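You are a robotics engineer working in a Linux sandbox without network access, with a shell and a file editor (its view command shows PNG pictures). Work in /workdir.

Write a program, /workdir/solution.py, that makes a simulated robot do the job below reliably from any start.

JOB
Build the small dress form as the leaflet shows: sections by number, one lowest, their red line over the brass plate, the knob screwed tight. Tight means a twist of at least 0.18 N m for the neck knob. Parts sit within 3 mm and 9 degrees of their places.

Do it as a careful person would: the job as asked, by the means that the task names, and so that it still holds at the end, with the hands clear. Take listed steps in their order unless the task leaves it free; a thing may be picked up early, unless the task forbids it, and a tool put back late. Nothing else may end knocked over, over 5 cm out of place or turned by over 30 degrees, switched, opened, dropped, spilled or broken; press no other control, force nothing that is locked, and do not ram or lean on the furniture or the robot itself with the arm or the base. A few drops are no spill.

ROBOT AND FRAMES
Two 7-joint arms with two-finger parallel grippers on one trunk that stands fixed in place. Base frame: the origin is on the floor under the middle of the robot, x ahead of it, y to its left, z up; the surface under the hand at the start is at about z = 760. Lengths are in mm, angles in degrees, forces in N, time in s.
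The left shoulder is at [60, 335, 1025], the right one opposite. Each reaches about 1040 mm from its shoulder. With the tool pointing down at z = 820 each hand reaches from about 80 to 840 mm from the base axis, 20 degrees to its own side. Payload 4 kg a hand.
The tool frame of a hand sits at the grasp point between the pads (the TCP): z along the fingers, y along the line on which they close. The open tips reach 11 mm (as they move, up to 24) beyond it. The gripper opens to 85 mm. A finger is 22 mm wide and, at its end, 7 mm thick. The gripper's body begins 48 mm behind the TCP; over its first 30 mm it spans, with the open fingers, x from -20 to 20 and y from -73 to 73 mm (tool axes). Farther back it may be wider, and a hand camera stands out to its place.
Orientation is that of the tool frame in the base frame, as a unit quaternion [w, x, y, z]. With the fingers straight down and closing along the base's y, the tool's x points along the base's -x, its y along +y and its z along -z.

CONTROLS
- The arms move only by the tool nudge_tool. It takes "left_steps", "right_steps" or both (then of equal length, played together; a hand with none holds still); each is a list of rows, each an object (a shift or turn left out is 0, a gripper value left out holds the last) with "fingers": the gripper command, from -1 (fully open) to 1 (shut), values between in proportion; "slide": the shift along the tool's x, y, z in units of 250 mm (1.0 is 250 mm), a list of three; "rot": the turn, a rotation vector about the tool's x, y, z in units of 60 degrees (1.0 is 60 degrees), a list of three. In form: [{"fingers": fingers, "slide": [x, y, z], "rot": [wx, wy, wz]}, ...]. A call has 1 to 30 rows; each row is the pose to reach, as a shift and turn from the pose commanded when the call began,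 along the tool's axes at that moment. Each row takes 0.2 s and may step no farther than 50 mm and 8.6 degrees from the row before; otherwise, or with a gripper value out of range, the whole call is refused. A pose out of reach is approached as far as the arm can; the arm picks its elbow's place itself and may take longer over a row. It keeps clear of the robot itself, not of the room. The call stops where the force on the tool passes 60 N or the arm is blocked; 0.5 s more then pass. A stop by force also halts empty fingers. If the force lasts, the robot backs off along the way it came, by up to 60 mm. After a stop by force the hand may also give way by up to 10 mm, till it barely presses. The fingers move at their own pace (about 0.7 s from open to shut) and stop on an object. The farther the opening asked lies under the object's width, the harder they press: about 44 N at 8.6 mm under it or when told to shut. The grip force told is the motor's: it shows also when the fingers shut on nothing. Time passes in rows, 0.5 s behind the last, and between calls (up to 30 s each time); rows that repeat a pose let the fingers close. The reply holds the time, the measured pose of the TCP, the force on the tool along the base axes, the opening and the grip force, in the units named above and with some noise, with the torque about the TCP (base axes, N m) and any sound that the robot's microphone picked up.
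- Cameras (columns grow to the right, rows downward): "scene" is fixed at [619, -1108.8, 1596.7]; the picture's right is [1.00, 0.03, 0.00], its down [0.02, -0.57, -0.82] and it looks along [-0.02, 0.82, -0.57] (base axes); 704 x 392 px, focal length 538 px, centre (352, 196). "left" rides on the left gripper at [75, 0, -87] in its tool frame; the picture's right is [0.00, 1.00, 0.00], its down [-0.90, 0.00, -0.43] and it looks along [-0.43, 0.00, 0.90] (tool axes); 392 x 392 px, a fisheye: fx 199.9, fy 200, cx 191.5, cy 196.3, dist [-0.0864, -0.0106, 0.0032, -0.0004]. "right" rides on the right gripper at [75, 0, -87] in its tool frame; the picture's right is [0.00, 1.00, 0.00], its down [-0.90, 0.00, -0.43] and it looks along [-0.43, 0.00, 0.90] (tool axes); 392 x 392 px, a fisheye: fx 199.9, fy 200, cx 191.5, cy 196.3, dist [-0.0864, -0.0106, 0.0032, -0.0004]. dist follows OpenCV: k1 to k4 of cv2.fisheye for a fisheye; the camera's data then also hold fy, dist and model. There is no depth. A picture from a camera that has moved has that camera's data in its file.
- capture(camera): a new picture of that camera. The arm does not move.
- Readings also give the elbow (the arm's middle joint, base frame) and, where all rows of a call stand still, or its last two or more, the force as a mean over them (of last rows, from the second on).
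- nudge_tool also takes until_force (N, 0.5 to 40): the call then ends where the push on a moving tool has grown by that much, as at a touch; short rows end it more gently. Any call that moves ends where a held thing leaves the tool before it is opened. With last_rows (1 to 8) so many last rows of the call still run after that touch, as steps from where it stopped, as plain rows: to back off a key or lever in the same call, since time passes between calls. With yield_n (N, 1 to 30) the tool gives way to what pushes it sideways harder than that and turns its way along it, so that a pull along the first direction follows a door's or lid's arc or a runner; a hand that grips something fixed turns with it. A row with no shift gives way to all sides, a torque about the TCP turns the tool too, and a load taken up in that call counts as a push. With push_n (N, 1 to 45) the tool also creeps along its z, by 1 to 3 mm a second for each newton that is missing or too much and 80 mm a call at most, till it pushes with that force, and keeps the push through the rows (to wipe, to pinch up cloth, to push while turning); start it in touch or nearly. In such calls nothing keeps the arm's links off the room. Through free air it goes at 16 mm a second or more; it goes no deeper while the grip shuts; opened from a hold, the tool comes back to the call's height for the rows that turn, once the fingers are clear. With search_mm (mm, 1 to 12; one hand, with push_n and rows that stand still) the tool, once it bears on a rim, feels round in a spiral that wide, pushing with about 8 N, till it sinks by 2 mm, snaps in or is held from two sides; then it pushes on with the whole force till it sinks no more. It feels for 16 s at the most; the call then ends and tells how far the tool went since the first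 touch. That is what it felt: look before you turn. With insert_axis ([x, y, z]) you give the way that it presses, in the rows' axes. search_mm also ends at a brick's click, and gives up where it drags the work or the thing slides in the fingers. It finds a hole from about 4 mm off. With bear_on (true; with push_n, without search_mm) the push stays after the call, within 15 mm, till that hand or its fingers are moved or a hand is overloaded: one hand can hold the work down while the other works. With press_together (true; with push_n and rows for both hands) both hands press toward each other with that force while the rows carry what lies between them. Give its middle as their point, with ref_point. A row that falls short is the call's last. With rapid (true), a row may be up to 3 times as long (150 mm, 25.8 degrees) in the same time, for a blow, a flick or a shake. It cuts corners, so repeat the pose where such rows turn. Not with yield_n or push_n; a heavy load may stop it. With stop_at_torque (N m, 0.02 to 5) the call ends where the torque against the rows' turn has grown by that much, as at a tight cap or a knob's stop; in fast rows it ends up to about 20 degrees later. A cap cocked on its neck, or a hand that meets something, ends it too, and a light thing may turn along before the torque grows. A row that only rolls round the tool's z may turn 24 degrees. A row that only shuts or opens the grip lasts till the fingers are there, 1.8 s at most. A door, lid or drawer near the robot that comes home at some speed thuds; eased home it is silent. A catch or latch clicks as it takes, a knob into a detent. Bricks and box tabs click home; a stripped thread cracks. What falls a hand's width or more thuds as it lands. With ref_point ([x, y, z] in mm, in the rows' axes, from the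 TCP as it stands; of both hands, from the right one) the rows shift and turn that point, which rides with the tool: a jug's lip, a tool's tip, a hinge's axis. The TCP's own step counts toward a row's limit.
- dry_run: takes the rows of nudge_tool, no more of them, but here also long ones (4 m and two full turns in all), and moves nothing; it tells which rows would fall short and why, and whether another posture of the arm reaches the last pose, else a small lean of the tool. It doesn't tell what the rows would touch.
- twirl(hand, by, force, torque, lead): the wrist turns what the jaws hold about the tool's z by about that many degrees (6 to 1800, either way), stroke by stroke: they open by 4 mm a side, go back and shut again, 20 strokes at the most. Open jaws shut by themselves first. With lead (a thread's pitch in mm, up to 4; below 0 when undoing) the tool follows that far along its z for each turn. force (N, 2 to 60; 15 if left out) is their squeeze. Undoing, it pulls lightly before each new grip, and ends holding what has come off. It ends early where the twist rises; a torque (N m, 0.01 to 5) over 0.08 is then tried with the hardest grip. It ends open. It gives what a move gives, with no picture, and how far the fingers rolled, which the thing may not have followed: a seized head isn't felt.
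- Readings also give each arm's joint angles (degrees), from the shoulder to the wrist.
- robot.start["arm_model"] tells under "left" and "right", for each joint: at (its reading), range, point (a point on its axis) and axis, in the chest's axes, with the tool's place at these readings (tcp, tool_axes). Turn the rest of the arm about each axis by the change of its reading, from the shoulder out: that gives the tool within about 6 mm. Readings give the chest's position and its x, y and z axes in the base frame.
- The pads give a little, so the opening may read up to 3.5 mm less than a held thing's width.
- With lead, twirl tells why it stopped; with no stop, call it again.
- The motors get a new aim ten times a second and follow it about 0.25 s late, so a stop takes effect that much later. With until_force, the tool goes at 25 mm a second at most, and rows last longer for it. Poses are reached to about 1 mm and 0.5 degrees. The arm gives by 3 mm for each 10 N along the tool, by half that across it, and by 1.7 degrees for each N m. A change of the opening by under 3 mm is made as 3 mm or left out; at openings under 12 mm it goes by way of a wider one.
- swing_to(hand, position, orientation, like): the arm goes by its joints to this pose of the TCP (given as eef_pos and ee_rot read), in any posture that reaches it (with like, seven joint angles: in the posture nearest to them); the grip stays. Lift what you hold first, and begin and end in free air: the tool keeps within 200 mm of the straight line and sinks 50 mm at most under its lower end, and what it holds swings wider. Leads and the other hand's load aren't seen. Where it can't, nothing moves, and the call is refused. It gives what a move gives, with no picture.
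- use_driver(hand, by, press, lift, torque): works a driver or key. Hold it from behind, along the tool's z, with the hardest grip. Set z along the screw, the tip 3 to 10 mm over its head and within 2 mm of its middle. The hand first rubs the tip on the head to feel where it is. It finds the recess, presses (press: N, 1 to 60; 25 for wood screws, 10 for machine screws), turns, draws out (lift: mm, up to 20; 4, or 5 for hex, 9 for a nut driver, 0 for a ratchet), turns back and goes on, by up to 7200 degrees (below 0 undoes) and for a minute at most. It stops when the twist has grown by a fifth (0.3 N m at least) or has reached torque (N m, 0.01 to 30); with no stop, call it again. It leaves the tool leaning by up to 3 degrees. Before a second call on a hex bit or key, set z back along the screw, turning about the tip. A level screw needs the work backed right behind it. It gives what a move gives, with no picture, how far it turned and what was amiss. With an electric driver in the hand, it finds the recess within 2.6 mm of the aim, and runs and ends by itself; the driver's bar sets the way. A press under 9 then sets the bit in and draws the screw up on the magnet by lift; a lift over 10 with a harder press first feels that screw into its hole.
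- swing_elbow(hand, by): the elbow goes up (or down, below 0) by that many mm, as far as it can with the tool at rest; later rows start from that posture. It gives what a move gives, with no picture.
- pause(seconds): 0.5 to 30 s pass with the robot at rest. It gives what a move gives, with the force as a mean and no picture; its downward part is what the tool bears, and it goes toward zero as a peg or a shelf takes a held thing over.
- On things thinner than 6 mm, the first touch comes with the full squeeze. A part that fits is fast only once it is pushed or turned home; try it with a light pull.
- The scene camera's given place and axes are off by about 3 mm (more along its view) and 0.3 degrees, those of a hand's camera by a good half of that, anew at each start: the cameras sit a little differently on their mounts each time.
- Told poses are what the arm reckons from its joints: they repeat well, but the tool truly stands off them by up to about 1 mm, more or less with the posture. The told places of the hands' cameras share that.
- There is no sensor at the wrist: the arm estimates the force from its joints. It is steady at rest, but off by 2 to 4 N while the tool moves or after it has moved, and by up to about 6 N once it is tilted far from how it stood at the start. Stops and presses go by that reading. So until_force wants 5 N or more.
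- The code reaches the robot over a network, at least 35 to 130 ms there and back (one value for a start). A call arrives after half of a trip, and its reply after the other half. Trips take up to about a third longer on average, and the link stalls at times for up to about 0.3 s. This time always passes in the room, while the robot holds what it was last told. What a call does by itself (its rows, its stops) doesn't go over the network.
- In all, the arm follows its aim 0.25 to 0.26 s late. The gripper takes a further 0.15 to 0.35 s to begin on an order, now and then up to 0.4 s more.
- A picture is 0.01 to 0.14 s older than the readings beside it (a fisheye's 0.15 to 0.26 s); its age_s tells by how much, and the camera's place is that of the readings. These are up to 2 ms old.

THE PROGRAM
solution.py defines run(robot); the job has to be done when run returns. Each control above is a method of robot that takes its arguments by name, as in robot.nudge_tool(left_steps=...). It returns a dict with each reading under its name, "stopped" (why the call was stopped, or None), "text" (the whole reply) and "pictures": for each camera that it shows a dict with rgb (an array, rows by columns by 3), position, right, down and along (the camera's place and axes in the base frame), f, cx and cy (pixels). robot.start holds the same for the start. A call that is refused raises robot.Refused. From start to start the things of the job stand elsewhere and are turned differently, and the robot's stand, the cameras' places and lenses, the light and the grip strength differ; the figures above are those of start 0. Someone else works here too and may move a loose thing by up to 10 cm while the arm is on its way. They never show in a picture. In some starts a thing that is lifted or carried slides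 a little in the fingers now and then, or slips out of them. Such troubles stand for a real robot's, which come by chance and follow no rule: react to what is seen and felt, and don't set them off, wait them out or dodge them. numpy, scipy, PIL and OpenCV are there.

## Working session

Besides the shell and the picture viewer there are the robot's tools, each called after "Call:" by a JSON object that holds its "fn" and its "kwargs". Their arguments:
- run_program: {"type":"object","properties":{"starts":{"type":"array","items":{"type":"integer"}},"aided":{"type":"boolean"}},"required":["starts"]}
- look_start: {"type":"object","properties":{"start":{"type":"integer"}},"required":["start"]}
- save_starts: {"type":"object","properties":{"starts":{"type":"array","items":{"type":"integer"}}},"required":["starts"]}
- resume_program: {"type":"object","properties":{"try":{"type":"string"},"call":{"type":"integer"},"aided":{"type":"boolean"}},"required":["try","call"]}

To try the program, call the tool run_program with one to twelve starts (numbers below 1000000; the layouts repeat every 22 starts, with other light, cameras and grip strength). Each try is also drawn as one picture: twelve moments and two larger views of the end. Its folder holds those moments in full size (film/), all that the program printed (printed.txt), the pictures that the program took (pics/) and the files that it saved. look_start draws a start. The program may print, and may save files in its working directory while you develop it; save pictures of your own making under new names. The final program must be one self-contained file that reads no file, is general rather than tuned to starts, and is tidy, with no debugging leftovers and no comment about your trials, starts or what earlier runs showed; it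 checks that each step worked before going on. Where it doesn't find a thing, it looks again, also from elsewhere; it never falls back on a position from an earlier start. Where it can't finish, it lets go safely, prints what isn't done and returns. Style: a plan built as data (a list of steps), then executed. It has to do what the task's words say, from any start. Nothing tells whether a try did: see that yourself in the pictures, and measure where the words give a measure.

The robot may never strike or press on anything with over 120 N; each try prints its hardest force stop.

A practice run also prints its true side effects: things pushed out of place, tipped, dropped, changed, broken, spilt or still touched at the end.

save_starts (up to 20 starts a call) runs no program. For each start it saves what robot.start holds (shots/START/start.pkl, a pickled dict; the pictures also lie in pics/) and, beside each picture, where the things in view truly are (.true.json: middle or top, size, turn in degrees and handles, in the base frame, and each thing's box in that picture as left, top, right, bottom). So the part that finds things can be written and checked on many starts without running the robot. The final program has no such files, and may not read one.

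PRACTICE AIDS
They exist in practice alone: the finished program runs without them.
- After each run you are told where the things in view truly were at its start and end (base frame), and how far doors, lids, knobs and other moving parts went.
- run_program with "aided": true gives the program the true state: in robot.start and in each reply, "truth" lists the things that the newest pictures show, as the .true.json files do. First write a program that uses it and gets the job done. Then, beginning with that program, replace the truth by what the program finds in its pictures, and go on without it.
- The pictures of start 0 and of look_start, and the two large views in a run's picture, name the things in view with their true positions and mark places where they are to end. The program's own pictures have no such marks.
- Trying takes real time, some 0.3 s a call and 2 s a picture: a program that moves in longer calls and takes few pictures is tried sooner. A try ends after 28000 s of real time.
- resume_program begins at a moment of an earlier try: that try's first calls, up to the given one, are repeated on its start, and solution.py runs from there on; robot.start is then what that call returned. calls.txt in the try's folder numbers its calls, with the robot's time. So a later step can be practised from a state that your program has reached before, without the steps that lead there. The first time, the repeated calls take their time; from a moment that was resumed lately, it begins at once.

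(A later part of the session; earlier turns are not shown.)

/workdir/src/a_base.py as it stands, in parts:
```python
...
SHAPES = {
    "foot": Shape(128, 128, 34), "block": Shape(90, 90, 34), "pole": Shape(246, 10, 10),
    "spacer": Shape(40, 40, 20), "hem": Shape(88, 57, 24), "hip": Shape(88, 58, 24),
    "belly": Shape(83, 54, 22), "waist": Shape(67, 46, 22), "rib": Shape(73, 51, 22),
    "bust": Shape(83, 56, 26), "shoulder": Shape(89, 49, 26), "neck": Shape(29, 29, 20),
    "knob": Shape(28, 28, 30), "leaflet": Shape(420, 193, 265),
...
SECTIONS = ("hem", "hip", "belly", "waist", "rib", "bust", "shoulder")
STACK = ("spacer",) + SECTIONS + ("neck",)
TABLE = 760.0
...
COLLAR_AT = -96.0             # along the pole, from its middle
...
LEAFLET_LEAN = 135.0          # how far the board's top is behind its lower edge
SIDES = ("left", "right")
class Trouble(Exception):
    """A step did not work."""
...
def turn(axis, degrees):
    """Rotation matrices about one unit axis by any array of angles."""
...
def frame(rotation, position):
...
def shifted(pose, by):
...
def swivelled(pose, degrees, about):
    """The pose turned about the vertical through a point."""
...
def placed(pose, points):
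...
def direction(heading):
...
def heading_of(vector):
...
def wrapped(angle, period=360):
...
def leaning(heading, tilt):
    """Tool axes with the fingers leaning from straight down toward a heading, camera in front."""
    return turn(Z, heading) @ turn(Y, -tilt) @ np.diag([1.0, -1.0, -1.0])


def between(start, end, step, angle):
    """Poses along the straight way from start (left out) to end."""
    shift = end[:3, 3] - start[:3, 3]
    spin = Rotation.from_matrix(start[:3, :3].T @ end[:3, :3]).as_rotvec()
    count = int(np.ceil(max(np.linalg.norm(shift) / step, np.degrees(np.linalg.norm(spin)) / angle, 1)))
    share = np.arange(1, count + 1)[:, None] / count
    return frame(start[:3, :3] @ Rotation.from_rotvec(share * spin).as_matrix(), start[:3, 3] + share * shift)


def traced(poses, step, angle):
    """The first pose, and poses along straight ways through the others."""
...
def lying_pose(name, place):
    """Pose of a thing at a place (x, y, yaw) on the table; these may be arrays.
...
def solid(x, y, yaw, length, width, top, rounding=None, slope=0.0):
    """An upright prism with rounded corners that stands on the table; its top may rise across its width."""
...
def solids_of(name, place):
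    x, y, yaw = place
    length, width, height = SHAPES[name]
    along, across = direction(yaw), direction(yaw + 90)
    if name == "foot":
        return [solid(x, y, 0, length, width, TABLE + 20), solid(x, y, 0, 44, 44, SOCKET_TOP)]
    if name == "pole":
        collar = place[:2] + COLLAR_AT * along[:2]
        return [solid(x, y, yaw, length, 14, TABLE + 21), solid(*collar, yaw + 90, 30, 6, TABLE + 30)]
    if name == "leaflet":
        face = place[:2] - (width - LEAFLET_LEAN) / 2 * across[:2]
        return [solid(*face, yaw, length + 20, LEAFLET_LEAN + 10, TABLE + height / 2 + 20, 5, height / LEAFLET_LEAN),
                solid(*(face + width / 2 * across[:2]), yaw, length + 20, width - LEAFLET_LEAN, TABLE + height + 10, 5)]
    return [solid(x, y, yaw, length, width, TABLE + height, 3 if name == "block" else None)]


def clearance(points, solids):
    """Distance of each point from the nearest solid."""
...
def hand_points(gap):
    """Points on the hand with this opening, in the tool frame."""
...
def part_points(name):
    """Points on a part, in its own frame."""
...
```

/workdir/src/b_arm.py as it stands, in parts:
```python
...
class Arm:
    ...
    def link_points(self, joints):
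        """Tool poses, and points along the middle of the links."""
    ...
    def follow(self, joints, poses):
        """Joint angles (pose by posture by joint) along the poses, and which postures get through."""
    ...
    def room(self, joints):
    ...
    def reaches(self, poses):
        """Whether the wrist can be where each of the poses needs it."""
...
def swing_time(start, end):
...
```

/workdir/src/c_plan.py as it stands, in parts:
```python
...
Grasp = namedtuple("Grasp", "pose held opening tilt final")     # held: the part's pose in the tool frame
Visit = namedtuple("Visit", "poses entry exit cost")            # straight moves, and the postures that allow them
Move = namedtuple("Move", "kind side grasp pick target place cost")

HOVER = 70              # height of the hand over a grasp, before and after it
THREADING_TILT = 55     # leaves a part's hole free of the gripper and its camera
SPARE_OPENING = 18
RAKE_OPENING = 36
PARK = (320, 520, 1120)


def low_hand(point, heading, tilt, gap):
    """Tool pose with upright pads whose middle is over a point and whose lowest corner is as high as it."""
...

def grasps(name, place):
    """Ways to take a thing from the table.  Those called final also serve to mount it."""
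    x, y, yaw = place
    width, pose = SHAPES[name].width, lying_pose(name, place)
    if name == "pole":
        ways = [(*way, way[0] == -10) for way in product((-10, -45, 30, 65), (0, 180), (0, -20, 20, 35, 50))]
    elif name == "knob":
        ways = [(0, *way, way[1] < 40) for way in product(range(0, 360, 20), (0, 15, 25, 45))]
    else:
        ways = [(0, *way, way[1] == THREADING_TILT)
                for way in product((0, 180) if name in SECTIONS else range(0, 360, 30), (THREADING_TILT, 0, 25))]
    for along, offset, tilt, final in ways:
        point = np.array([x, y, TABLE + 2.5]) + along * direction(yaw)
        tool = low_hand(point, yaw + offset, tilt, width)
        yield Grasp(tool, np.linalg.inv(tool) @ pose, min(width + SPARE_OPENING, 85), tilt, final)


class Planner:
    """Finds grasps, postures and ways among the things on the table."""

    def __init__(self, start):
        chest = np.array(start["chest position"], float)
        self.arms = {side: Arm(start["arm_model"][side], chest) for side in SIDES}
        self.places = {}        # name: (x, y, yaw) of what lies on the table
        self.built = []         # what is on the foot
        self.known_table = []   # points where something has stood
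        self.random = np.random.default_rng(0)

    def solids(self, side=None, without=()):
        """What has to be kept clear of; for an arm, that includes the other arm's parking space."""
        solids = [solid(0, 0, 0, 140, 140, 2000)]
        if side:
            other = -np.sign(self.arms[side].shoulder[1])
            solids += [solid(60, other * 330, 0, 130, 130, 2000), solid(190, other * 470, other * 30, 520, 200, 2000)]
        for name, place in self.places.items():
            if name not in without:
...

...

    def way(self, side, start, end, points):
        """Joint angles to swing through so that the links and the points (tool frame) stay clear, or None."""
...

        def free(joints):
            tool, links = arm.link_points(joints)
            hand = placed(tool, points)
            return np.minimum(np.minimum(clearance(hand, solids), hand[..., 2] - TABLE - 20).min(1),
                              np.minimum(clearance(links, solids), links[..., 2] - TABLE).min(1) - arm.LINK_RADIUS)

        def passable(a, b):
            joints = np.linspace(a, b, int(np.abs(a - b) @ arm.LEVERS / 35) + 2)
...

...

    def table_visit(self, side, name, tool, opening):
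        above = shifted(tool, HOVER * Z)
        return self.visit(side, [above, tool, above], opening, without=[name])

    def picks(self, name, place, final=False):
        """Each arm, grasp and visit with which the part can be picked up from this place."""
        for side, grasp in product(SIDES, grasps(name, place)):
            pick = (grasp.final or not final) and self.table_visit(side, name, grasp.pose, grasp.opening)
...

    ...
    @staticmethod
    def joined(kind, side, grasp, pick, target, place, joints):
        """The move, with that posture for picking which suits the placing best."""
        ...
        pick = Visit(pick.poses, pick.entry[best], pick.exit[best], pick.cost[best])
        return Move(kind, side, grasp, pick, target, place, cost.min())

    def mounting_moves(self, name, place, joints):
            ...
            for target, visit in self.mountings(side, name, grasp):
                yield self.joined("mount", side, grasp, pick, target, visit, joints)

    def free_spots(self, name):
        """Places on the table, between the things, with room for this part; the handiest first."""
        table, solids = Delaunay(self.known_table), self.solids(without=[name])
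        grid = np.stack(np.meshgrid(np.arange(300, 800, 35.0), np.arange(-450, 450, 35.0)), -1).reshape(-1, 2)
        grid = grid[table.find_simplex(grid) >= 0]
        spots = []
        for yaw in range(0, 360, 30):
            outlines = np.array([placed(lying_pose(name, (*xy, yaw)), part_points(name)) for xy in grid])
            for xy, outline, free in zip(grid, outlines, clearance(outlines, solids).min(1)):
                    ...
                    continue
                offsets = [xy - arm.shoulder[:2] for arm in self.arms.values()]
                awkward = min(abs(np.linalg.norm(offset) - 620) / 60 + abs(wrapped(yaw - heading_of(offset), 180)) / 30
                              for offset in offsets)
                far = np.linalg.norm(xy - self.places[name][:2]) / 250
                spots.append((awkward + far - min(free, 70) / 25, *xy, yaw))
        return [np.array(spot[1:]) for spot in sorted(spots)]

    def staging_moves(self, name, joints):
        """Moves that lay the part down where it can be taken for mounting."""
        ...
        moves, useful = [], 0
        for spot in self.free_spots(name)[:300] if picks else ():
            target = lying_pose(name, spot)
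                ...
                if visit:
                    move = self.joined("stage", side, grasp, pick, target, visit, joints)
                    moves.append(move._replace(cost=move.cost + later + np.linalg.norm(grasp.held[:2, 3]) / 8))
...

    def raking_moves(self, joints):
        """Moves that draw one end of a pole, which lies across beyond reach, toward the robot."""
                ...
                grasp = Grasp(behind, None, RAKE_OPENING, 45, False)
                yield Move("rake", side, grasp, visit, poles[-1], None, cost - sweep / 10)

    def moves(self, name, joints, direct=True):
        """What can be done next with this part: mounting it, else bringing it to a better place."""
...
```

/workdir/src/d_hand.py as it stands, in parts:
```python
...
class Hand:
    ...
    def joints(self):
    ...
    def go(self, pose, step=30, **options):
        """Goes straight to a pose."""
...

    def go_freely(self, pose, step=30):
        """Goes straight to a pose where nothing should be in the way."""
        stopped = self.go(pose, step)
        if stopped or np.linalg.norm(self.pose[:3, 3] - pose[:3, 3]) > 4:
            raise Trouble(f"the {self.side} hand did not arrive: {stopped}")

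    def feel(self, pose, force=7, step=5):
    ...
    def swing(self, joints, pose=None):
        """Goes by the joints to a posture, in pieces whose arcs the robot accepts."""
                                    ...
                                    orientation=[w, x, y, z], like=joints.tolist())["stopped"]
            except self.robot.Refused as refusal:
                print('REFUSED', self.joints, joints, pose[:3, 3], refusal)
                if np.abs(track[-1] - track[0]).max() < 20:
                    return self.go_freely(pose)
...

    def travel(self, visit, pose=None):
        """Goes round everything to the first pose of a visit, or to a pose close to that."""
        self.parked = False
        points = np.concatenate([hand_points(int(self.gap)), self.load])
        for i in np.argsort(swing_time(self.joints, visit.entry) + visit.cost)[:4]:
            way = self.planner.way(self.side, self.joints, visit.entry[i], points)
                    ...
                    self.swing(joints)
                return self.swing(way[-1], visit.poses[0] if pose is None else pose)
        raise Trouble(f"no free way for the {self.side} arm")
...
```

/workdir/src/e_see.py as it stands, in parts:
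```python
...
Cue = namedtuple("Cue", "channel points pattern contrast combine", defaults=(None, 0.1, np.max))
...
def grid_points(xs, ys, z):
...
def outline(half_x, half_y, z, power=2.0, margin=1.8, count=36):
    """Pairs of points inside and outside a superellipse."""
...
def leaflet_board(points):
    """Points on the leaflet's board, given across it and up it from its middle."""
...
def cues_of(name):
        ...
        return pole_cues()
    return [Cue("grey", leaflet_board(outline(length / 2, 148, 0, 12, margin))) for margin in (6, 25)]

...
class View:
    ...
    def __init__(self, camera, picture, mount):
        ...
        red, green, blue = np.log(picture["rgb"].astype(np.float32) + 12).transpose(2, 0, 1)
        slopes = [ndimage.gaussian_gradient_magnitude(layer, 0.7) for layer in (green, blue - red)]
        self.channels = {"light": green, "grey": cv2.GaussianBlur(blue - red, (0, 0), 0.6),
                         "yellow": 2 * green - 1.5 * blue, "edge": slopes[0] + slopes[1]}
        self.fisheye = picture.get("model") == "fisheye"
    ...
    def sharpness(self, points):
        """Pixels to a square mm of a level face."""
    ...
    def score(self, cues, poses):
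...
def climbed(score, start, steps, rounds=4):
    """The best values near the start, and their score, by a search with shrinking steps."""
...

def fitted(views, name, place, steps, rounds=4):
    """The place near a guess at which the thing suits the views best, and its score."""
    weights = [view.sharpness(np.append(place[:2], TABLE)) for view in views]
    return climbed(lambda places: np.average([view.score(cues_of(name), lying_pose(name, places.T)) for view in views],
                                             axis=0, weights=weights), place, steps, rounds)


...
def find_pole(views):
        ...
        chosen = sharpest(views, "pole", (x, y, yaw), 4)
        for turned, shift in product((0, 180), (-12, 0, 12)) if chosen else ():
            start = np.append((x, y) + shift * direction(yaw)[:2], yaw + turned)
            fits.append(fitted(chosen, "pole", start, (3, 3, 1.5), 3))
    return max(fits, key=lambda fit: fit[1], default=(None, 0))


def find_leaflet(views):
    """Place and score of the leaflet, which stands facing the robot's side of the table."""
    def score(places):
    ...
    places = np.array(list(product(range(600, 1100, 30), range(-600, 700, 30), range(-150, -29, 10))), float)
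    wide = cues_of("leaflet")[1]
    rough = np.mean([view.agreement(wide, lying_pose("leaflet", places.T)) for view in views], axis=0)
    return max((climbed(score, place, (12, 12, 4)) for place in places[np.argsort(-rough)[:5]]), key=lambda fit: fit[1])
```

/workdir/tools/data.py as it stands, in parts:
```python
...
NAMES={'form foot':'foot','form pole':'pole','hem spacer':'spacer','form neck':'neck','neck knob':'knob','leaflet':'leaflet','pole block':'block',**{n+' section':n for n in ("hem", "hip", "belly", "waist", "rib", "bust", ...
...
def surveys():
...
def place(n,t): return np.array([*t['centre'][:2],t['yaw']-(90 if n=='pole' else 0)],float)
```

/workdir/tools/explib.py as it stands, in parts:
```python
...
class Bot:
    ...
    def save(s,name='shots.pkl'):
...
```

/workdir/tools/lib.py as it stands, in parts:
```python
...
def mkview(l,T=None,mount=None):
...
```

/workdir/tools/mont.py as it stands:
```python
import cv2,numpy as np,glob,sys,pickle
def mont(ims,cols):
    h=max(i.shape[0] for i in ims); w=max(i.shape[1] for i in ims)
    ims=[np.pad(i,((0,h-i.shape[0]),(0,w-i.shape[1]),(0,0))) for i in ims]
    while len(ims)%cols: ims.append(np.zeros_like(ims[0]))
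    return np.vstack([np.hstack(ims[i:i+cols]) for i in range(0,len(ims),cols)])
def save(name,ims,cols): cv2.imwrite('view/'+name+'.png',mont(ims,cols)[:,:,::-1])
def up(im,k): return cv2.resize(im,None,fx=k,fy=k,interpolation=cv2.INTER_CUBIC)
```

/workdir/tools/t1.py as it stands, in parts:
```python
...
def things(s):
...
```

```bash
cd /workdir && python3 - <<'E'
s=open('src/e_see.py').read()
s=s.replace('''        for turned, shift in product((0, 180), (-12, 0, 12)) if chosen else ():
            start = np.append((x, y) + shift * direction(yaw)[:2], yaw + turned)
            fits.append(fitted(chosen, "pole", start, (3, 3, 1.5), 3))
''','''        for heading in (yaw, yaw + 180) if chosen else ():
            offsets = grid_points(np.arange(-72, 73, 4), (-3, 0, 3), 0) @ turn(Z, heading).T
            places = offsets + (x, y, heading)
            start = places[scores_of(chosen, "pole", places).argmax()]
            fits.append(fitted(chosen, "pole", start, (3, 3, 1.5), 4))
    if DEBUG: print([round(float(max(f[1] for f in fits if abs(wrapped(f[0][2]-max(fits,key=lambda f:f[1])[0][2]-k))<90)),2) for k in (0,180)],end=' ')
''')
s=s.replace('''def fitted(views, name, place, steps, rounds=4):
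    """The place near a guess at which the thing suits the views best, and its score."""
    weights = [view.sharpness(np.append(place[:2], TABLE)) for view in views]
    return climbed(lambda places: np.average([view.score(cues_of(name), lying_pose(name, places.T)) for view in views],
                                             axis=0, weights=weights), place, steps, rounds)
''','''def scores_of(views, name, places):
    """How well the views show the thing at each of some places close together."""
    poses = lying_pose(name, places.T)
    return np.average([view.score(cues_of(name), poses) for view in views], axis=0,
                      weights=[view.sharpness(poses[0, :3, 3]) for view in views])


def fitted(views, name, place, steps, rounds=4):
    """The place near a guess at which the thing suits the views best, and its score."""
    return climbed(lambda places: scores_of(views, name, places), place, steps, rounds)
''')
s=s.replace('''view.score(cues_of(name), lying_pose(name, places.T))
                guesses''','''scores_of([view], name, places)
                guesses''')
s=s.replace('''    return [Cue("grey", leaflet_board(outline(length / 2, 148, 0, 12, margin))) for margin in (6, 25)]''','''    narrow, wide = (leaflet_board(outline(length / 2, 148, 0, 12, margin)) for margin in (6, 25))
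    return [Cue("grey", wide), Cue("grey", narrow), Cue("busy", wide, None, 0.02)]''')
s=s.replace('''        slopes = [ndimage.gaussian_gradient_magnitude(layer, 0.7) for layer in (green, blue - red)]''','''        edge = sum(ndimage.gaussian_gradient_magnitude(layer, 0.7) for layer in (green, blue - red))''')
s=s.replace('''"edge": slopes[0] + slopes[1]}''','''"edge": edge, "busy": cv2.GaussianBlur(edge, (0, 0), 3)}''')
s=s.replace('''cues_of("leaflet")[1]''','''cues_of("leaflet")[0]''').replace("np.argsort(-rough)[:5]","np.argsort(-rough)[:12]")
open('src/e_see.py','w').write(s)
E
echo "DEBUG=True" >> tools/lib.py; python3 tools/v5.py | cut -d'|' -f1,3
```

```text
[0.8, 0.26] 0 leaf [-3.  -1.5  1.5] 0.31 start-only [-3.  -4.5  1.5] 0.28 0s | pole [-2.4  0.   0.4] 0.8 1s
[0.61, 0.28] 9 leaf [ 0. -5.  1.] 0.30 start-only [-4.5 -5.   0.5] 0.25 0s | pole [ 2.5 -1.6  0.6] 0.61 1s
[0.7, 0.3] 1 leaf [-7.   4.5  2. ] 0.33 start-only [-2.5 18.   3.5] 0.27 0s | pole [ 3.3 -2.5  0.1] 0.7 1s
[0.78, 0.22] 10 leaf [-4.5  3.   0. ] 0.38 start-only [ 3.  -9.   3.5] 0.30 0s | pole [-0.8 -0.1 -0.1] 0.78 1s
[0.82, 0.32] 11 leaf [-6.   7.  -0.5] 0.37 start-only [-7.5  5.5  0. ] 0.32 0s | pole [ 0.9 -0.2  0.1] 0.82 1s
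[0.74, 0.41] 13 leaf [-4.5 -2.5  0.5] 0.35 start-only [-13.5  11.   -2. ] 0.29 0s | pole [1.8 0.  0.5] 0.74 1s
[0.83, 0.41] 17 leaf [-2.5  4.5 -1. ] 0.37 start-only [-10.    7.5  -0.5] 0.32 0s | pole [3.2 0.8 0.2] 0.83 1s
[0.61, 0.27] 20 leaf [-1.5  1.   0.5] 0.40 start-only [-3.  1. -2.] 0.31 0s | pole [ 1.7 -1.   0. ] 0.61 1s
[0.81, 0.36] 3 leaf [0.  4.5 0.5] 0.35 start-only [-144.   319.5  -80. ] 0.18 0s | pole [-0.5 -0.9  0.2] 0.81 1s
[0.81, 0.28] 4 leaf [-5.  11.5 -1.5] 0.40 start-only [-9.5  8.5 -3. ] 0.37 0s | pole [ 0.1 -0.1 -0.6] 0.81 1s
[0.59, 0.32] 5 leaf [-8.5 18.  -1. ] 0.38 start-only [-7. 21. -2.] 0.35 0s | pole [ 1.9 -0.1 -0.4] 0.59 1s
[0.75, 0.25] 7 leaf [  2. -13.   4.] 0.31 start-only [ -4.  -10.    3.5] 0.26 0s | pole [-4.  -1.2 -0.4] 0.75 1s
```

```bash
cd /workdir && python3 - <<'E'
s=open('src/e_see.py').read()
s=s.replace('''    if DEBUG: print([round(float(max(f[1] for f in fits if abs(wrapped(f[0][2]-max(fits,key=lambda f:f[1])[0][2]-k))<90)),2) for k in (0,180)],end=' ')
''','')
a=s.index("def find_leaflet")
s=s[:a]+'''def leaflet_scores(views, cues):
    return lambda places: np.mean([view.score(cues, lying_pose("leaflet", places.T)) for view in views], axis=0)


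def find_leaflet(views):
    """Place and score of the leaflet, which stands facing the robot's side of the table."""
    cues = cues_of("leaflet")
    places = np.array(list(product(range(600, 1100, 30), range(-600, 700, 30), range(-150, -29, 10))), float)
    starts = places[np.argsort(-leaflet_scores(views, cues[:1])(places))[:12]]
    place, score = max((climbed(leaflet_scores(views, cues), start, (12, 12, 4)) for start in starts),
                       key=lambda fit: fit[1])
    return climbed(leaflet_scores(views, cues[:2]), place, (6, 6, 2))[0], score


def refitted_pose(view, cues, pose, pivot, axis, steps):
    """A pose shifted, turned about the vertical and tipped about an axis so that it suits the view; and its score."""
    def poses(changes):
        spin = turn(Z, changes[:, 3]) @ turn(axis, changes[:, 4])
        return frame(spin, pivot + changes[:, :3] - spin @ pivot) @ pose

    starts = np.array(list(product(*[step * np.arange(-4, 5) for step in steps[:2]], [0], [0], [0])))
    start = starts[view.score(cues, poses(starts)).argmax()]
    change, score = climbed(lambda changes: view.score(cues, poses(changes)), start, steps)
    return poses(change[None])[0], score
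'''
open('src/e_see.py','w').write(s)

s=open('src/a_base.py').read()
s=s.replace('''def between(start''','''def lean_of(pose):
    """Heading and tilt of a tool whose fingers close along a level line."""
    heading = heading_of(pose[:3, 1]) + 90
    return heading, np.degrees(np.arctan2(pose[:3, 2] @ direction(heading), -pose[2, 2]))


def between(start''')
s=s.replace("lambda","lambda")
s=s.replace('''    return turn(Z, heading) @ turn(Y, -tilt) @''','''    return turn(Z, heading) @ turn(Y, -tilt) @''')
open('src/a_base.py','w').write(s)

s=open('src/c_plan.py').read()
s=s.replace('''Move = namedtuple("Move", "kind side grasp pick target place cost")''','''Move = namedtuple("Move", "kind name side grasp pick target place cost")''')
s=s.replace("product((-10, -45, 30, 65), (0, 180)","product((-10, -45, 30, -68, 65), (0, 180)")
s=s.replace('''    def joined(kind, side,''','''    def joined(kind, name, side,''').replace("return Move(kind, side,","return Move(kind, name, side,")
s=s.replace('self.joined("mount", side','self.joined("mount", name, side').replace('self.joined("stage", side','self.joined("stage", name, side').replace('Move("rake", side','Move("rake", "pole", side')
s=s.replace('''PARK = (320, 520, 1120)
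''','''PARK = (320, 520, 1120)
CAMERA = np.array([75.0, 0, -87])       # in the tool frame
''')
s=s.replace('''        self.known_table = []   # points where something has stood
''','''        self.known_table = []   # points where something has stood
        self.unknown = [solid(1000, 0, 0, 850, 1800, TABLE + SHAPES["leaflet"].height, 5)]    # till the leaflet is found
''')
s=s.replace('''        solids = [solid(0, 0, 0, 140, 140, 2000)]
''','''        solids = [solid(0, 0, 0, 140, 140, 2000)] + ([] if "leaflet" in self.places else self.unknown)
''')
s=s.replace('''    def way(self, side, start, end, points):''','''    def freedom(self, side, joints, points, solids):
        """For each posture, how far the links and the points (tool frame) are from the table and the solids."""
        arm = self.arms[side]
        tool, links = arm.link_points(joints)
        hand = placed(tool, points)
        return np.minimum(np.minimum(clearance(hand, solids), hand[..., 2] - TABLE - 20).min(1),
                          np.minimum(clearance(links, solids), links[..., 2] - TABLE).min(1) - arm.LINK_RADIUS)

    def glide(self, side, joints, start, onward, points):
        """Poses that carry a load, as low and as level as may be, to the first of the onward poses; or None."""
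        arm, solids = self.arms[side], self.solids(side)
        first, last = start[:3, 3], onward[0][:3, 3]
        (heading, tilt), (last_heading, last_tilt) = lean_of(start), lean_of(onward[0])
        spin, rise = wrapped(last_heading - heading), (last[2] - first[2]) * Z
        gates = [last - 100 * direction(last_heading + angle) for angle in (0, -50, 50, -100, 100)] if rise[2] > 90 else []
        gates.sort(key=lambda gate: np.linalg.norm(gate - first))
        routes = [([first, gate - rise, gate, last], 1) for gate in gates] + [([first, last], 1)]
        routes += [([first, first + rise + lift * Z, last + lift * Z, last], 2) for lift in (0, 60)]
        for (corners, turned_at), angle in product(routes, (spin, spin - 360 * np.sign(spin))):
            poses = []
            for i, (a, b) in enumerate(zip(corners, corners[1:]), 1):
                turning = max(abs(angle), abs(last_tilt - tilt)) * (i == turned_at)
                for share in np.linspace(0, 1, int(max(np.linalg.norm(b - a) / 30, turning / 5.5)) + 2)[1:]:
                    done = np.clip(i - turned_at + share, 0, 1)
                    poses.append(frame(leaning(heading + done * angle, tilt + done * (last_tilt - tilt)), a + share * (b - a)))
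            whole = np.concatenate([poses, traced(onward, 30, 10)])
            if not arm.reaches(whole):
                continue
            track, through = arm.follow(joints[None], whole)
            track = track[:, 0]
            if through[0] and arm.room(track).min() > 12 and np.abs(np.diff(track, axis=0)).max() < 22:
                free = self.freedom(side, track[:len(poses)], points, solids)
                links = self.freedom(side, track, np.array([[0, 0, -150.0]]), solids)
                if free.min() > min(18, free[-1] - 2) and links.min() > 20:
                    return np.array(poses)
        return None

    def way(self, side, start, end, points):''')
a=s.index("        def free(joints):"); b=s.index("        def passable")
s=s[:a]+'''        def free(joints):
            return self.freedom(side, joints, points, solids)

'''+s[b:]
s=s.replace('''    def table_visit(self, side, name, tool, opening):
        above = shifted(tool, HOVER * Z)
        return self.visit(side, [above, tool, above], opening, without=[name])
''','''    def lookouts(self, point, distance, turned):
        """Each arm and visit from which its camera looks down on a point."""
        for side, swivel, tilt in product(SIDES, (turned, turned - 35, turned + 35), (15, 30, 45, 60)):
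            axes = leaning(heading_of(point - self.arms[side].shoulder) + swivel, tilt)
            pose = frame(axes, point - axes @ (distance * turn(Y, -14) @ Z + CAMERA))
            visit = self.visit(side, [pose], 85)
            if visit and clearance(placed(pose, hand_points(85)), self.solids(side)).min() > 35:
                yield side, visit._replace(cost=visit.cost + tilt / 4)

    def table_visit(self, side, name, tool, opening, joints=None):
        above = shifted(tool, HOVER * Z)
        return self.visit(side, [above, tool, above], opening, [name], joints)
''')
s=s.replace('''    def free_spots(self, name):
''','''    def free_spots(self, name, away_from):
''').replace('''        grid = grid[table.find_simplex(grid) >= 0]
''','''        grid = grid[table.find_simplex(grid) >= 0]
        if away_from:
            grid = grid[np.linalg.norm(grid - self.places[away_from][:2], axis=1) > 200]
''').replace("def staging_moves(self, name, joints):","def staging_moves(self, name, joints, away_from=None):").replace("self.free_spots(name)[","self.free_spots(name, away_from)[")
a=s.index("    def moves(self")
s=s[:a]+'''    def own_moves(self, name, joints, direct):
        moves = list(self.mounting_moves(name, self.places[name], joints)) if direct else []
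        moves = moves or self.staging_moves(name, joints)
        if not moves and name == "pole":
            moves = list(self.raking_moves(joints))
        return moves

    def clearing_moves(self, name, joints):
        """Moves that take another part out of this one's way."""
        distances = {other: np.linalg.norm(place[:2] - self.places[name][:2]) for other, place in self.places.items()
                     if other != name and other in STACK + ("knob",)}
        for other in sorted(distances, key=distances.get)[:4]:
            place = self.places.pop(other)
            helps = self.own_moves(name, joints, True)
            self.places[other] = place
            moves = helps and self.staging_moves(other, joints, away_from=name)
            if moves:
                return moves
        return []

    def moves(self, name, joints, direct=True):
        """What can be done next for this part: mounting it, else moving it, else moving a neighbour."""
        return self.own_moves(name, joints, direct) or self.clearing_moves(name, joints)
'''
open('src/c_plan.py','w').write(s)

s=open('src/d_hand.py').read()
s=s.replace("                print('REFUSED', self.joints, joints, pose[:3, 3], refusal)\n","").replace("except self.robot.Refused as refusal:","except self.robot.Refused:")
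s=s.replace('''    def go_freely(self, pose, step=30):
        """Goes straight to a pose where nothing should be in the way."""
        stopped = self.go(pose, step)
        if stopped or np.linalg.norm(self.pose[:3, 3] - pose[:3, 3]) > 4:
            raise Trouble(f"the {self.side} hand did not arrive: {stopped}")
''','''    def pass_freely(self, poses, opening=None):
        """Goes through poses where nothing should be in the way."""
        stopped = self.through(poses, opening)
        if stopped or np.linalg.norm(self.pose[:3, 3] - poses[-1, :3, 3]) > 4:
            raise Trouble(f"the {self.side} hand did not arrive: {stopped}")

    def go_freely(self, pose, step=30, opening=None):
        self.pass_freely(between(self.aim, pose, step, 7), opening)
''')
s=s.replace('''    def travel(self, visit, pose=None):
        """Goes round everything to the first pose of a visit, or to a pose close to that."""
        self.parked = False
        points = np.concatenate([hand_points(int(self.gap)), self.load])
''','''    def travel(self, visit):
        """Goes round everything to the first pose of a visit."""
        self.parked = False
        points = np.concatenate([hand_points(int(self.gap)), self.load])
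        poses = self.planner.glide(self.side, self.joints, self.aim, visit.poses, points) if len(self.load) else None
        if poses is not None:
            return self.pass_freely(poses)
''').replace("self.swing(way[-1], visit.poses[0] if pose is None else pose)","self.swing(way[-1], visit.poses[0])")
open('src/d_hand.py','w').write(s)
E
cat > tools/t2.py <<'E'
exec(open('tools/lib.py').read())
from t1 import things
from data import NAMES
SV={s:T for s,L,T in surveys()}
def setup(s):
    st=pickle.load(open(f'shots/{s}/start.pkl','rb')); P=Planner(st); T=things(s)
    if s+22<40: T={**things(s+22),**T}
    T={**{NAMES.get(k,k):t for k,t in T.items()},**SV.get(s,{})}
    for k,t in T.items():
        if k in SHAPES: P.places[k]=true_place(k,t)
    P.places.setdefault('leaflet',np.array([*(P.places['foot'][:2]+[235,300]),-63.]))
    P.known_table=[p[:2] for p in P.places.values()]
    return st,P
if __name__=='__main__':
  for s in map(int,sys.argv[1:]):
    st,P=setup(s); J={k:np.array([0,20,0,80,0,80,0.]) for k in SIDES}; out=[]
    for n in ('pole',)+STACK+('knob',):
      for rep in range(5):
        t=time.time()
        m=min(P.moves(n,J),key=lambda m:m.cost,default=None)
        if not m: out.append(n+':NONE!!!'); break
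        o=f'{m.name[:3]}:{m.kind[0].upper()}{m.side[0]}'
        del P.places[m.name]
        if m.kind!='rake':
            g=P.glide(m.side,m.pick.exit[0],m.pick.poses[-1],m.place.poses,np.concatenate([hand_points(SHAPES[m.name].width),placed(m.grasp.held,part_points(m.name))]))
            o+='!' if g is None else '' if g[len(g)//3,2,3]<900 else '^'
        out.append(o+(f'({time.time()-t:.0f}s)' if time.time()-t>3 else ''))
        if m.kind=='mount': break
        P.places[m.name]=np.array([*m.target[:2,3],heading_of(m.target[:3,2 if m.name=='pole' else 0])])
      P.places.pop(n,0); P.built.append(n)
    print(s,' '.join(out),flush=True)
E
(python3 tools/t2.py 0 1 3 4 5 7 9 2 6 8 12 > /tmp/o1 2>&1 &  python3 tools/t2.py 10 11 13 17 20 14 15 16 18 19 21 > /tmp/o2 2>&1; wait); cat /tmp/o1 /tmp/o2
```

```text
0 pol:Sr pol:Ml spa:Ml hem:Sl hem:Ml^ hip:Sr hip:Ml^ bel:Sl bel:Ml^ wai:Ml rib:Ml! bus:Ml sho:Ml nec:Mr kno:Sr!(10s) kno:Ml
1 pole:NONE!!! spa:Ml hem:Ml! hip:Ml^ bel:Ml! wai:Sr wai:Ml rib:Sl rib:Ml! bus:Sl bus:Ml^ sho:Sl sho:Ml! nec:Ml kno:Ml
3 pol:Sl(10s) pol:Mr! spacer:NONE!!! hem:Ml^ hip:Ml^ bel:Ml! wai:Sr wai:Ml rib:Mr bus:Sl bus:Mr! sho:Ml^ nec:Mr^ kno:Mr
4 pol:Rr pol:Sl!(5s) pol:Ml spa:Ml^ hem:Sl hem:Ml hip:Sr hip:Mr bel:Sl bel:Ml wai:Ml^ rib:Mr! bus:Ml sho:Sl sho:Ml nec:Mr kno:Mr
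5 pol:Sr(3s) pol:Mr spa:Mr hem:Sl! hem:Ml^ hip:Sr hip:Ml! bel:Sl bel:Ml^ wai:Sr wai:Ml! rib:Sl rib:Ml^ bus:Ml! sho:Ml! nec:Mr kno:Mr
7 pole:NONE!!! spa:Mr! hem:Mr! hip:Mr! bel:Sl bel:Ml^ wai:Mr! rib:Mr! bus:Sl bus:Ml^ sho:Sl sho:Ml^ nec:Ml kno:Mr
9 pole:NONE!!! spa:Mr hem:Ml! hip:Sr! hip:Ml! bel:Sl bel:Mr! wai:Sr wai:Ml rib:Mr^ bus:Ml! sho:Ml^ nec:Mr kno:Mr
2 pol:Mr! spa:Ml^ hem:Sl hem:Ml hip:Sr hip:Mr bel:Sl bel:Mr wai:Mr rib:Sl rib:Mr^ bus:Sl bus:Mr sho:Sl sho:Ml nec:Mr kno:Mr^
6 pol:Sr(5s) pol:Mr spa:Ml hem:Mr hip:Sr hip:Ml bel:Sl bel:Mr^ wai:Sr wai:Ml rib:Mr bus:Ml sho:Mr nec:Ml kno:Mr
8 pol:Mr^ spa:Mr^ hem:Mr hip:Mr! bel:Sl bel:Ml! wai:Sr wai:Mr rib:Mr! bus:Ml! sho:Ml! nec:Mr kno:Ml!(3s)
12 pol:Mr spa:Mr hem:Sl hem:Ml hip:Mr! bel:Ml wai:Sr wai:Ml rib:Ml bus:Ml sho:Mr nec:Ml kno:Ml
10 pol:Sr pol:Mr! spa:Ml hem:Mr hip:Ml bel:Sl bel:Ml wai:Mr^ rib:Mr! bus:Ml sho:Ml nec:Mr! kno:Ml
11 pole:NONE!!! spa:Mr! hem:Ml! hip:Mr^ bel:Sl! bel:Mr^ wai:Mr rib:Sl rib:Mr bus:Sl bus:Mr^ sho:Sl sho:Mr nec:Ml kno:Ml!
13 pol:Mr! spa:Mr hem:Sl hem:Ml hip:Mr! bel:Sl bel:Mr wai:Sr wai:Mr! rib:Ml^ bus:Ml sho:Mr! nec:Ml^ kno:Mr!
17 pol:Mr spa:Mr hem:Sl hem:Mr hip:Ml! bel:Ml! wai:Mr rib:Mr bus:Mr sho:Sl sho:Mr nec:Ml kno:Ml^
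20 pol:Sr(4s) pol:Mr spa:Ml hem:Sl hem:Mr hip:Mr! bel:Ml! wai:Sr wai:Ml! rib:Sl rib:Mr^ bus:Mr^ sho:Ml! nec:Mr! kno:Mr^
14 pol:Sr(3s) pol:Mr spa:Ml hem:Sr hem:Mr hip:Mr^ bel:Sl bel:Mr wai:Sr wai:Mr rib:Sl rib:Mr bus:Sl bus:Mr sho:Mr nec:Ml kno:Ml!
15 pol:Sr(4s) pol:Mr spa:Mr hem:Sl hem:Mr^ hip:Mr bel:Sl bel:Mr! wai:Sr wai:Mr^ rib:Sl rib:Mr bus:Sl bus:Mr^ sho:Sl sho:Mr nec:Mr^ kno:Ml(3s)
16 pol:Mr spa:Mr hem:Ml hip:Sr hip:Ml^ bel:Sl bel:Ml wai:Sr!(3s) wai:Ml! rib:Sl rib:Ml^ bus:Ml sho:Ml nec:Mr^ kno:Mr
18 pol:Mr! spa:Ml hem:Ml hip:Sr hip:Mr bel:Ml wai:Sr wai:Ml^ rib:Mr bus:Ml! sho:Ml nec:Mr kno:Mr^
19 pol:Ml! spa:Mr hem:Ml hip:Ml bel:Sl bel:Ml wai:Sr wai:Ml! rib:Ml! bus:Ml sho:Ml! nec:Mr^ kno:Mr
21 pol:Mr spa:Mr^ hem:Ml hip:Ml bel:Sl bel:Ml^ wai:Sr wai:Ml rib:Ml bus:Sl bus:Ml sho:Sl sho:Ml^ nec:Ml! kno:Ml
```

```bash
cd /workdir && cat > tools/t3.py <<'E'
import sys; sys.path.insert(0,'tools')
from t2 import *
ims=[]
for s in map(int,sys.argv[1:]):
    st,P=setup(s); k=1.25
    xs,ys=np.arange(1100,450,-k),np.arange(250,-450,-k)
    G=np.stack(np.meshgrid(xs,ys,[762.],indexing='ij'),-1)[:,:,0]
    im=np.full(G.shape,255,np.uint8); im[clearance(G,P.solids())<0]=(150,150,150)
    px=lambda p:(int((250-p[1])/k),int((1100-p[0])/k))
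    for sd,c in (('left',(255,0,0)),('right',(0,0,255))):
        for r in (740,900): cv2.circle(im,px(P.arms[sd].shoulder),int(r/k),c,1)
    for n,p in P.places.items(): cv2.putText(im,n[:4],px(p),0,.45,(0,0,0),1)
    cv2.putText(im,str(s),(5,20),0,.8,(0,0,0),2); ims.append(im)
    if s==1: print(P.arms['left'].lengths)
save('a',ims,3)
E
python3 tools/t3.py 1 7 9 11 3 4
```

```text
[420.8 314.4 309.5]
```

View /workdir/view/a.png

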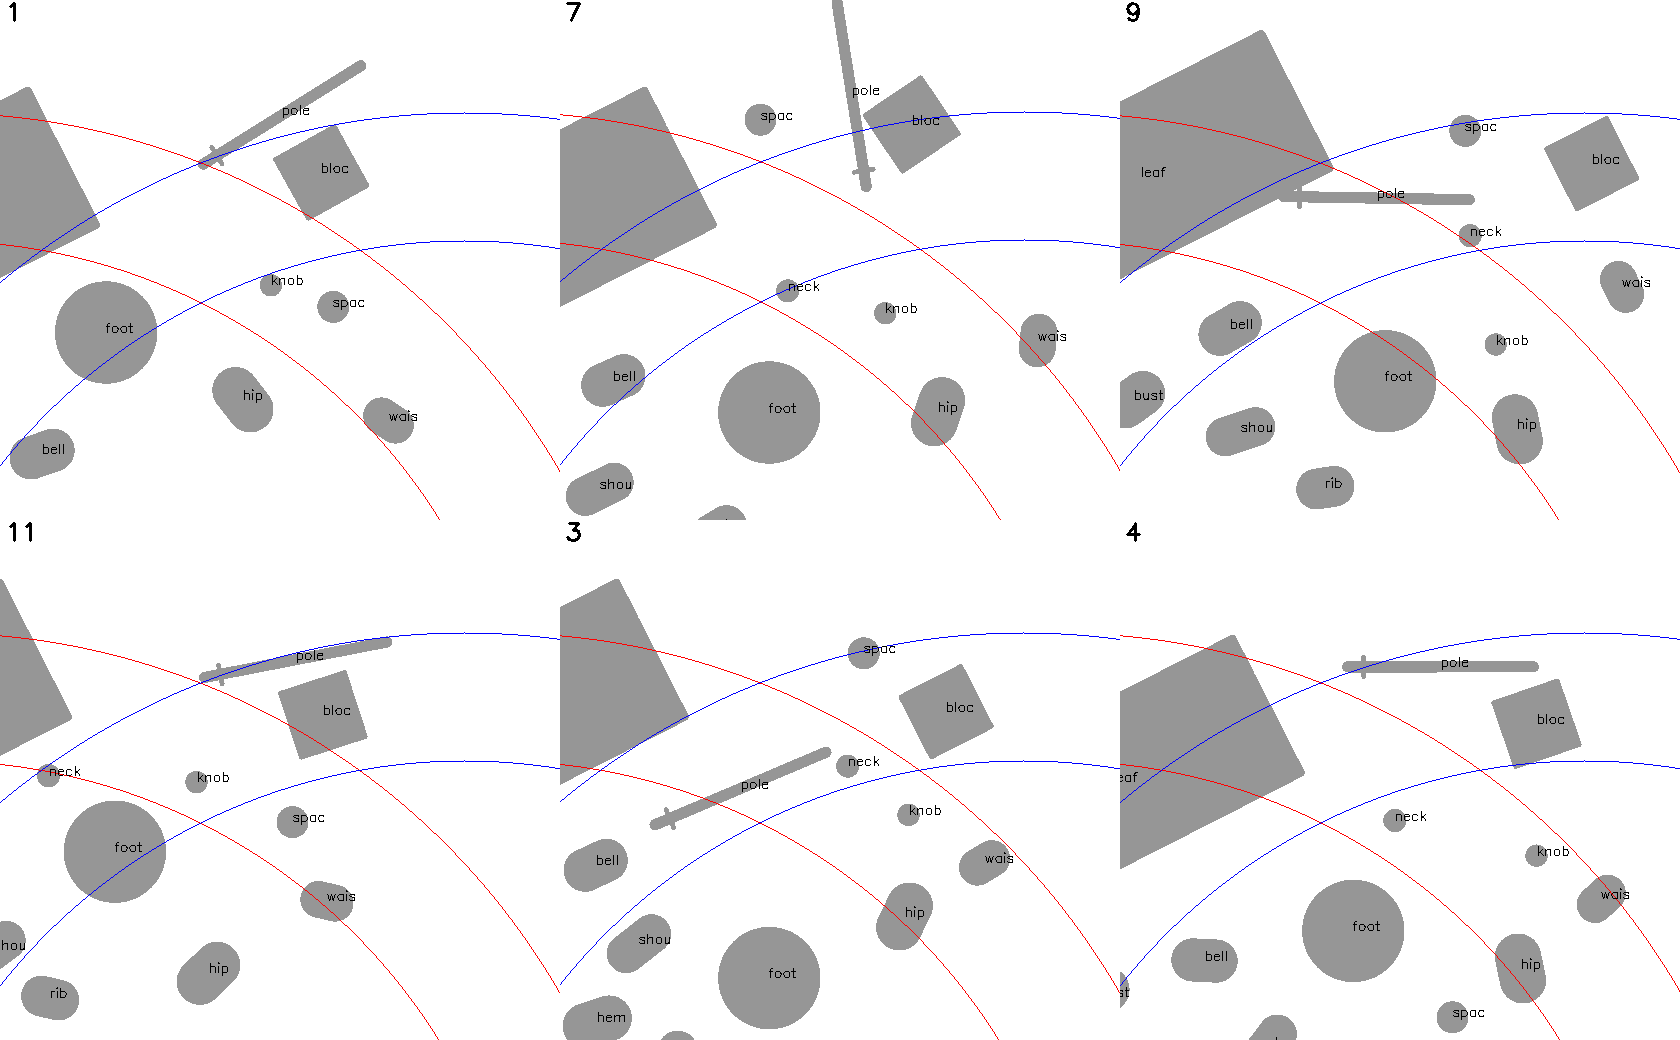

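```bash
cd /workdir && python3 - <<'E'
s=open('src/c_plan.py').read()
s=s.replace("RAKE_OPENING = 36\n","")
a=s.index("def grasps(name"); b=s.index("class Planner")
s=s[:a]+'''def grasps(name, place, for_dragging=False):
    """Ways to take a thing from the table.  Those called final also serve to mount it."""
    x, y, yaw = place
    width, pose = SHAPES[name].width, lying_pose(name, place)
    if for_dragging:
        ways = [(*way, False) for way in product((-68, -113, 95), (0, 180), (0, 25, 45))]
        ways += [(COLLAR_AT, *way, False) for way in product((90, -90), (30, 45))]
    elif name == "pole":
        ways = [(*way, way[0] == -10) for way in product((-10, -42, 22), (0, 180), (0, -20, 20, 35, 50))]
    elif name == "knob":
        ways = [(0, *way, way[1] < 40) for way in product(range(0, 360, 20), (0, 15, 25, 45))]
    else:
        offsets = (0, 180) if name in SECTIONS else range(0, 360, 20)
        ways = [(0, *way, way[1] == THREADING_TILT) for way in product(offsets, (THREADING_TILT, 0, 25, 42))]
    for along, offset, tilt, final in ways:
        point = np.array([x, y, TABLE + (22 if along == COLLAR_AT else 2.5)]) + along * direction(yaw)
        tool = low_hand(point, yaw + offset, tilt, width)
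        on_collar = name == "pole" and clearance(placed(tool, hand_points(width)), solids_of(name, place)[1:]).min() < 4
        if along == COLLAR_AT or not on_collar:
            yield Grasp(tool, np.linalg.inv(tool) @ pose, min(width + SPARE_OPENING, 85), tilt, final)


'''+s[b:]
s=s.replace('''    def picks(self, name, place, final=False):''','''    def picks(self, name, place, final=False, for_dragging=False):''').replace("product(SIDES, grasps(name, place))","product(SIDES, grasps(name, place, for_dragging))")
s=s.replace('''                offsets = [xy - arm.shoulder[:2] for arm in self.arms.values()]
                awkward = min(abs(np.linalg.norm(offset) - 620) / 60 + abs(wrapped(yaw - heading_of(offset), 180)) / 30
                              for offset in offsets)
                far = np.linalg.norm(xy - self.places[name][:2]) / 250
                spots.append((awkward + far - min(free, 70) / 25, *xy, yaw))''','''                far = np.linalg.norm(xy - self.places[name][:2]) / 250
                spots.append((self.awkwardness(xy, yaw) + far - min(free, 70) / 25, *xy, yaw))''')
s=s.replace('''    def free_spots(''','''    def awkwardness(self, xy, yaw):
        """How far a place is from lying at a handy distance and in line with an arm."""
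        offsets = [xy - arm.shoulder[:2] for arm in self.arms.values()]
        return min(abs(np.linalg.norm(offset) - 620) / 60 + abs(wrapped(yaw - heading_of(offset), 180)) / 30
                   for offset in offsets)

    def free_spots(''')
a=s.index("    def raking_moves"); b=s.index("    def own_moves")
s=s[:a]+'''    def drags(self, side, tool):
        """Free ways over the table for the pole in this hand, as tool poses with the place reached; the best first."""
        place, solids, points = self.places["pole"], self.solids(without=["pole"]), part_points("pole")
        held = np.linalg.inv(tool) @ lying_pose("pole", place)
        least = min(clearance(placed(tool @ held, points), solids).min() - 1, 5)
        outward = direction(place[2]) * np.sign((tool[:2, 3] - place[:2]) @ direction(place[2])[:2])
        inward = heading_of(self.arms[side].shoulder - tool[:3, 3])
        lifted, found = shifted(tool, 5 * Z), []
        for pull, swerve, length, angle in product((0, 30, 60), range(-90, 91, 30), (50, 100, 150), range(-48, 49, 16)):
            pulled = shifted(lifted, pull * outward)
            end = shifted(swivelled(pulled, angle, pulled[:3, 3]), length * direction(inward + swerve))
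            poles = traced([lifted, pulled, end], 10, 3) @ held
            free = clearance(placed(poles, points), solids).min(1)
            if free.min() > least and free[-1] > 15:
                reached = np.append(poles[-1, :2, 3], place[2] + angle)
                cost = self.awkwardness(reached[:2], reached[2]) + (pull + length) / 100 - min(free[3:].min(), 20) / 8
                found.append((cost, [lifted, pulled, end, shifted(end, -5 * Z)], reached))
        return sorted(found, key=lambda drag: drag[0])

    def dragging_moves(self, joints):
        """Moves that draw a pole, which cannot be taken by its middle, to a place where it can."""
        for side, grasp, pick in self.picks("pole", self.places["pole"], for_dragging=True):
            for cost, poses, place in self.drags(side, grasp.pose)[:40]:
                way = [pick.poses[0], grasp.pose, *poses, shifted(poses[-1], HOVER * Z)]
                visit = self.visit(side, way, grasp.opening, without=["pole"])
                if visit and any(self.picks("pole", place)):
                    cost = 5 * cost + (swing_time(joints[side], visit.entry) + visit.cost).min()
                    yield Move("drag", "pole", side, grasp, visit, lying_pose("pole", place), None, cost)
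                    break

'''+s[b:]
s=s.replace("self.raking_moves(joints)","self.dragging_moves(joints)")
open('src/c_plan.py','w').write(s)
s=open('tools/t2.py').read()
s=s.replace("'rake'","'drag'").replace("        out.append(o+","        else: o+=str(np.round([m.grasp.held[:3,3]@m.grasp.held[:3,2],m.grasp.tilt,*m.target[:2,3],heading_of(m.target[:3,2])]))\n        out.append(o+").replace("for n in ('pole',)+STACK+('knob',):","for n in (('pole',)+STACK+('knob',))[:int(os.environ.get('N',11))]:").replace("from t1","import os\nfrom t1")
open('tools/t2.py','w').write(s)
E
export N=2; (python3 tools/t2.py 0 1 3 4 5 7 9 2 6 8 12 > /tmp/o1 2>&1 &  python3 tools/t2.py 10 11 13 17 20 14 15 16 18 19 21 > /tmp/o2 2>&1; wait); cat /tmp/o1 /tmp/o2
```

```text
0 pol:Sr pol:Ml spa:Ml
1 pol:Dr[ 98.  45. 875. -17. -26.] pol:Sl(4s) pol:Ml spa:Mr
3 pol:Sl(9s) pol:Mr! spa:Mr!
4 pol:Dr[ 98.  45. 839. -81. -42.] pol:Sl(3s) pol:Ml spa:Ml
5 pol:Dl[  98.   45.  733. -215.  -92.] pol:Mr! spa:Mr
7 pole:NONE!!! spa:Mr
9 pole:NONE!!! spa:Mr
2 pol:Mr! spa:Ml^
6 pol:Sr(3s) pol:Mr spa:Ml
8 pol:Mr^ spa:Mr
12 pol:Mr spa:Mr
10 pol:Dr[  69.    0.  720. -114.   33.] pol:Mr spa:Mr
11 pol:Dr[ 98.  45. 910.  -4. -31.] pol:Sl(4s) pol:Mr spa:Mr
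13 pol:Mr! spa:Mr
17 pol:Mr spa:Mr
20 pol:Sr(4s) pol:Mr spa:Ml
14 pol:Sr(3s) pol:Mr spa:Sr(7s) spa:Ml
15 pol:Sr(3s) pol:Mr spa:Mr
16 pol:Mr spa:Mr
18 pol:Mr! spa:Ml
19 pol:Ml! spa:Mr
21 pol:Mr spa:Mr^
```

```bash
cd /workdir && cat > tools/t4.py <<'E'
import sys; sys.path.insert(0,'tools')
from t2 import *
for s in (7,9):
    st,P=setup(s); pl=P.places['pole']; print(s,pl)
    for side in SIDES:
      for fd in (False,True):
        for g in grasps('pole',pl,fd):
            way=np.array([shifted(g.pose,70*Z),g.pose])
            if not P.arms[side].reaches(way): continue
            c={n:clearance(placed(way,hand_points(28)),solids_of(n,p)).min() for n,p in P.places.items() if n!='pole'}; n=min(c,key=c.get)
            print(side,fd,np.round(g.held[:3,3]@g.held[:3,2]),g.tilt,n,round(c[n],1),bool(P.table_visit(side,'pole',g.pose,28)),len(P.drags(side,g.pose)) if fd else '')
E
python3 tools/t4.py
```

```text
7 [ 982. -114.    9.]
right False 20.0 50 block -10.4 False 
right False 50.0 35 block -8.8 False 
right False 52.0 50 block -9.0 False 
right False -12.0 50 block 2.4 False 
9 [853. -70. -91.]
left True 98.0 30 leaflet -1.6 False 21
left True 98.0 45 leaflet -0.0 False 21
right True 98.0 45 leaflet -0.0 False 23
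```

```bash
cd /workdir && python3 - <<'E'
s=open('src/c_plan.py').read()
s=s.replace("(-68, -113, 95)","(-68, -119, 95)")
s=s.replace('''        if along == COLLAR_AT or not on_collar:
            yield Grasp(tool, np.linalg.inv(tool) @ pose, min(width + SPARE_OPENING, 85), tilt, final)''','''        if along == COLLAR_AT or not on_collar:
            opening = SPARE_OPENING + (4 if along == COLLAR_AT else width)
            yield Grasp(tool, np.linalg.inv(tool) @ pose, opening, tilt, final)''')
open('src/c_plan.py','w').write(s)
s=open('src/a_base.py').read()
s=s.replace("length + 20, LEAFLET_LEAN + 10, TABLE + height / 2 + 20, 5,","length + 10, LEAFLET_LEAN + 6, TABLE + height / 2 + 8, 5,").replace("yaw, length + 20, width - LEAFLET_LEAN","yaw, length + 10, width - LEAFLET_LEAN")
open('src/a_base.py','w').write(s)
E
N=1 python3 tools/t2.py 7 9 1 11 10 &
cat > tools/v6.py <<'E'
exec(open('tools/lib.py').read())
for s,L,T in surveys():
    t=true_place('leaflet',T['leaflet'])
    p,sc=find_leaflet([mkview(l) for l in L[:3]+[L[4],L[5]]])
    V=[mkview(l) for l in L[1:3]+[L[4],L[5]]+L[7:-1]]
    p2,s2=climbed(leaflet_scores(V,cues_of('leaflet')[1:2]),p,(3,3,1))
    R=turn(Z,t[2]); print(s,(p-t)@R,round(sc,2),(p2-t)@R,round(s2,2))
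E
python3 tools/v6.py; wait
```

```text
0 [ 4.  -0.4  0.5] 0.31 [-1.  -0.3  0. ] 0.32
9 [ 3.8 -3.6  2.5] 0.3 [3.3 0.4 1.4] 0.33
1 [1.9 0.4 0.8] 0.33 [-0.3 -1.4  0. ] 0.31
10 [4.4 0.3 1.8] 0.38 [-0.3 -0.7  0.2] 0.3
11 [-6.3 -0.2 -0.5] 0.37 [-2.1  1.5 -0.5] 0.27
13 [4.3 1.2 0.8] 0.35 [4.6 0.2 1. ] 0.34
17 [-1.4  2.1  1. ] 0.37 [0.6 1.1 0.2] 0.3
20 [ 2.2  6.5 -0.2] 0.4 [-1.9  1.8 -0.8] 0.32
3 [-3.7  2.7  0.8] 0.35 [-4.   2.9 -0.8] 0.29
4 [-1.1  1.7  0.5] 0.4 [-0.6  0.2  0.2] 0.36
5 [-2.8  1.1  0.5] 0.38 [-3.1  0.5  0.2] 0.31
7 [5.5 0.3 1.5] 0.31 [-0.6 -1.7  0.2] 0.33
7 pol:Dr[125.  25. 924. -67.  25.] pol:Sr!(9s) pol:Ml!
9 pol:Dl[ 98.  30. 775. -58. -43.] pol:Sl(5s) pol:Mr!
1 pol:Dr[ 98.  45. 875. -17. -26.] pol:Sl(4s) pol:Ml
11 pol:Dr[ 98.  45. 910.  -4. -31.] pol:Sl(4s) pol:Mr
10 pol:Dr[  69.    0.  720. -114.   33.](4s) pol:Mr
```

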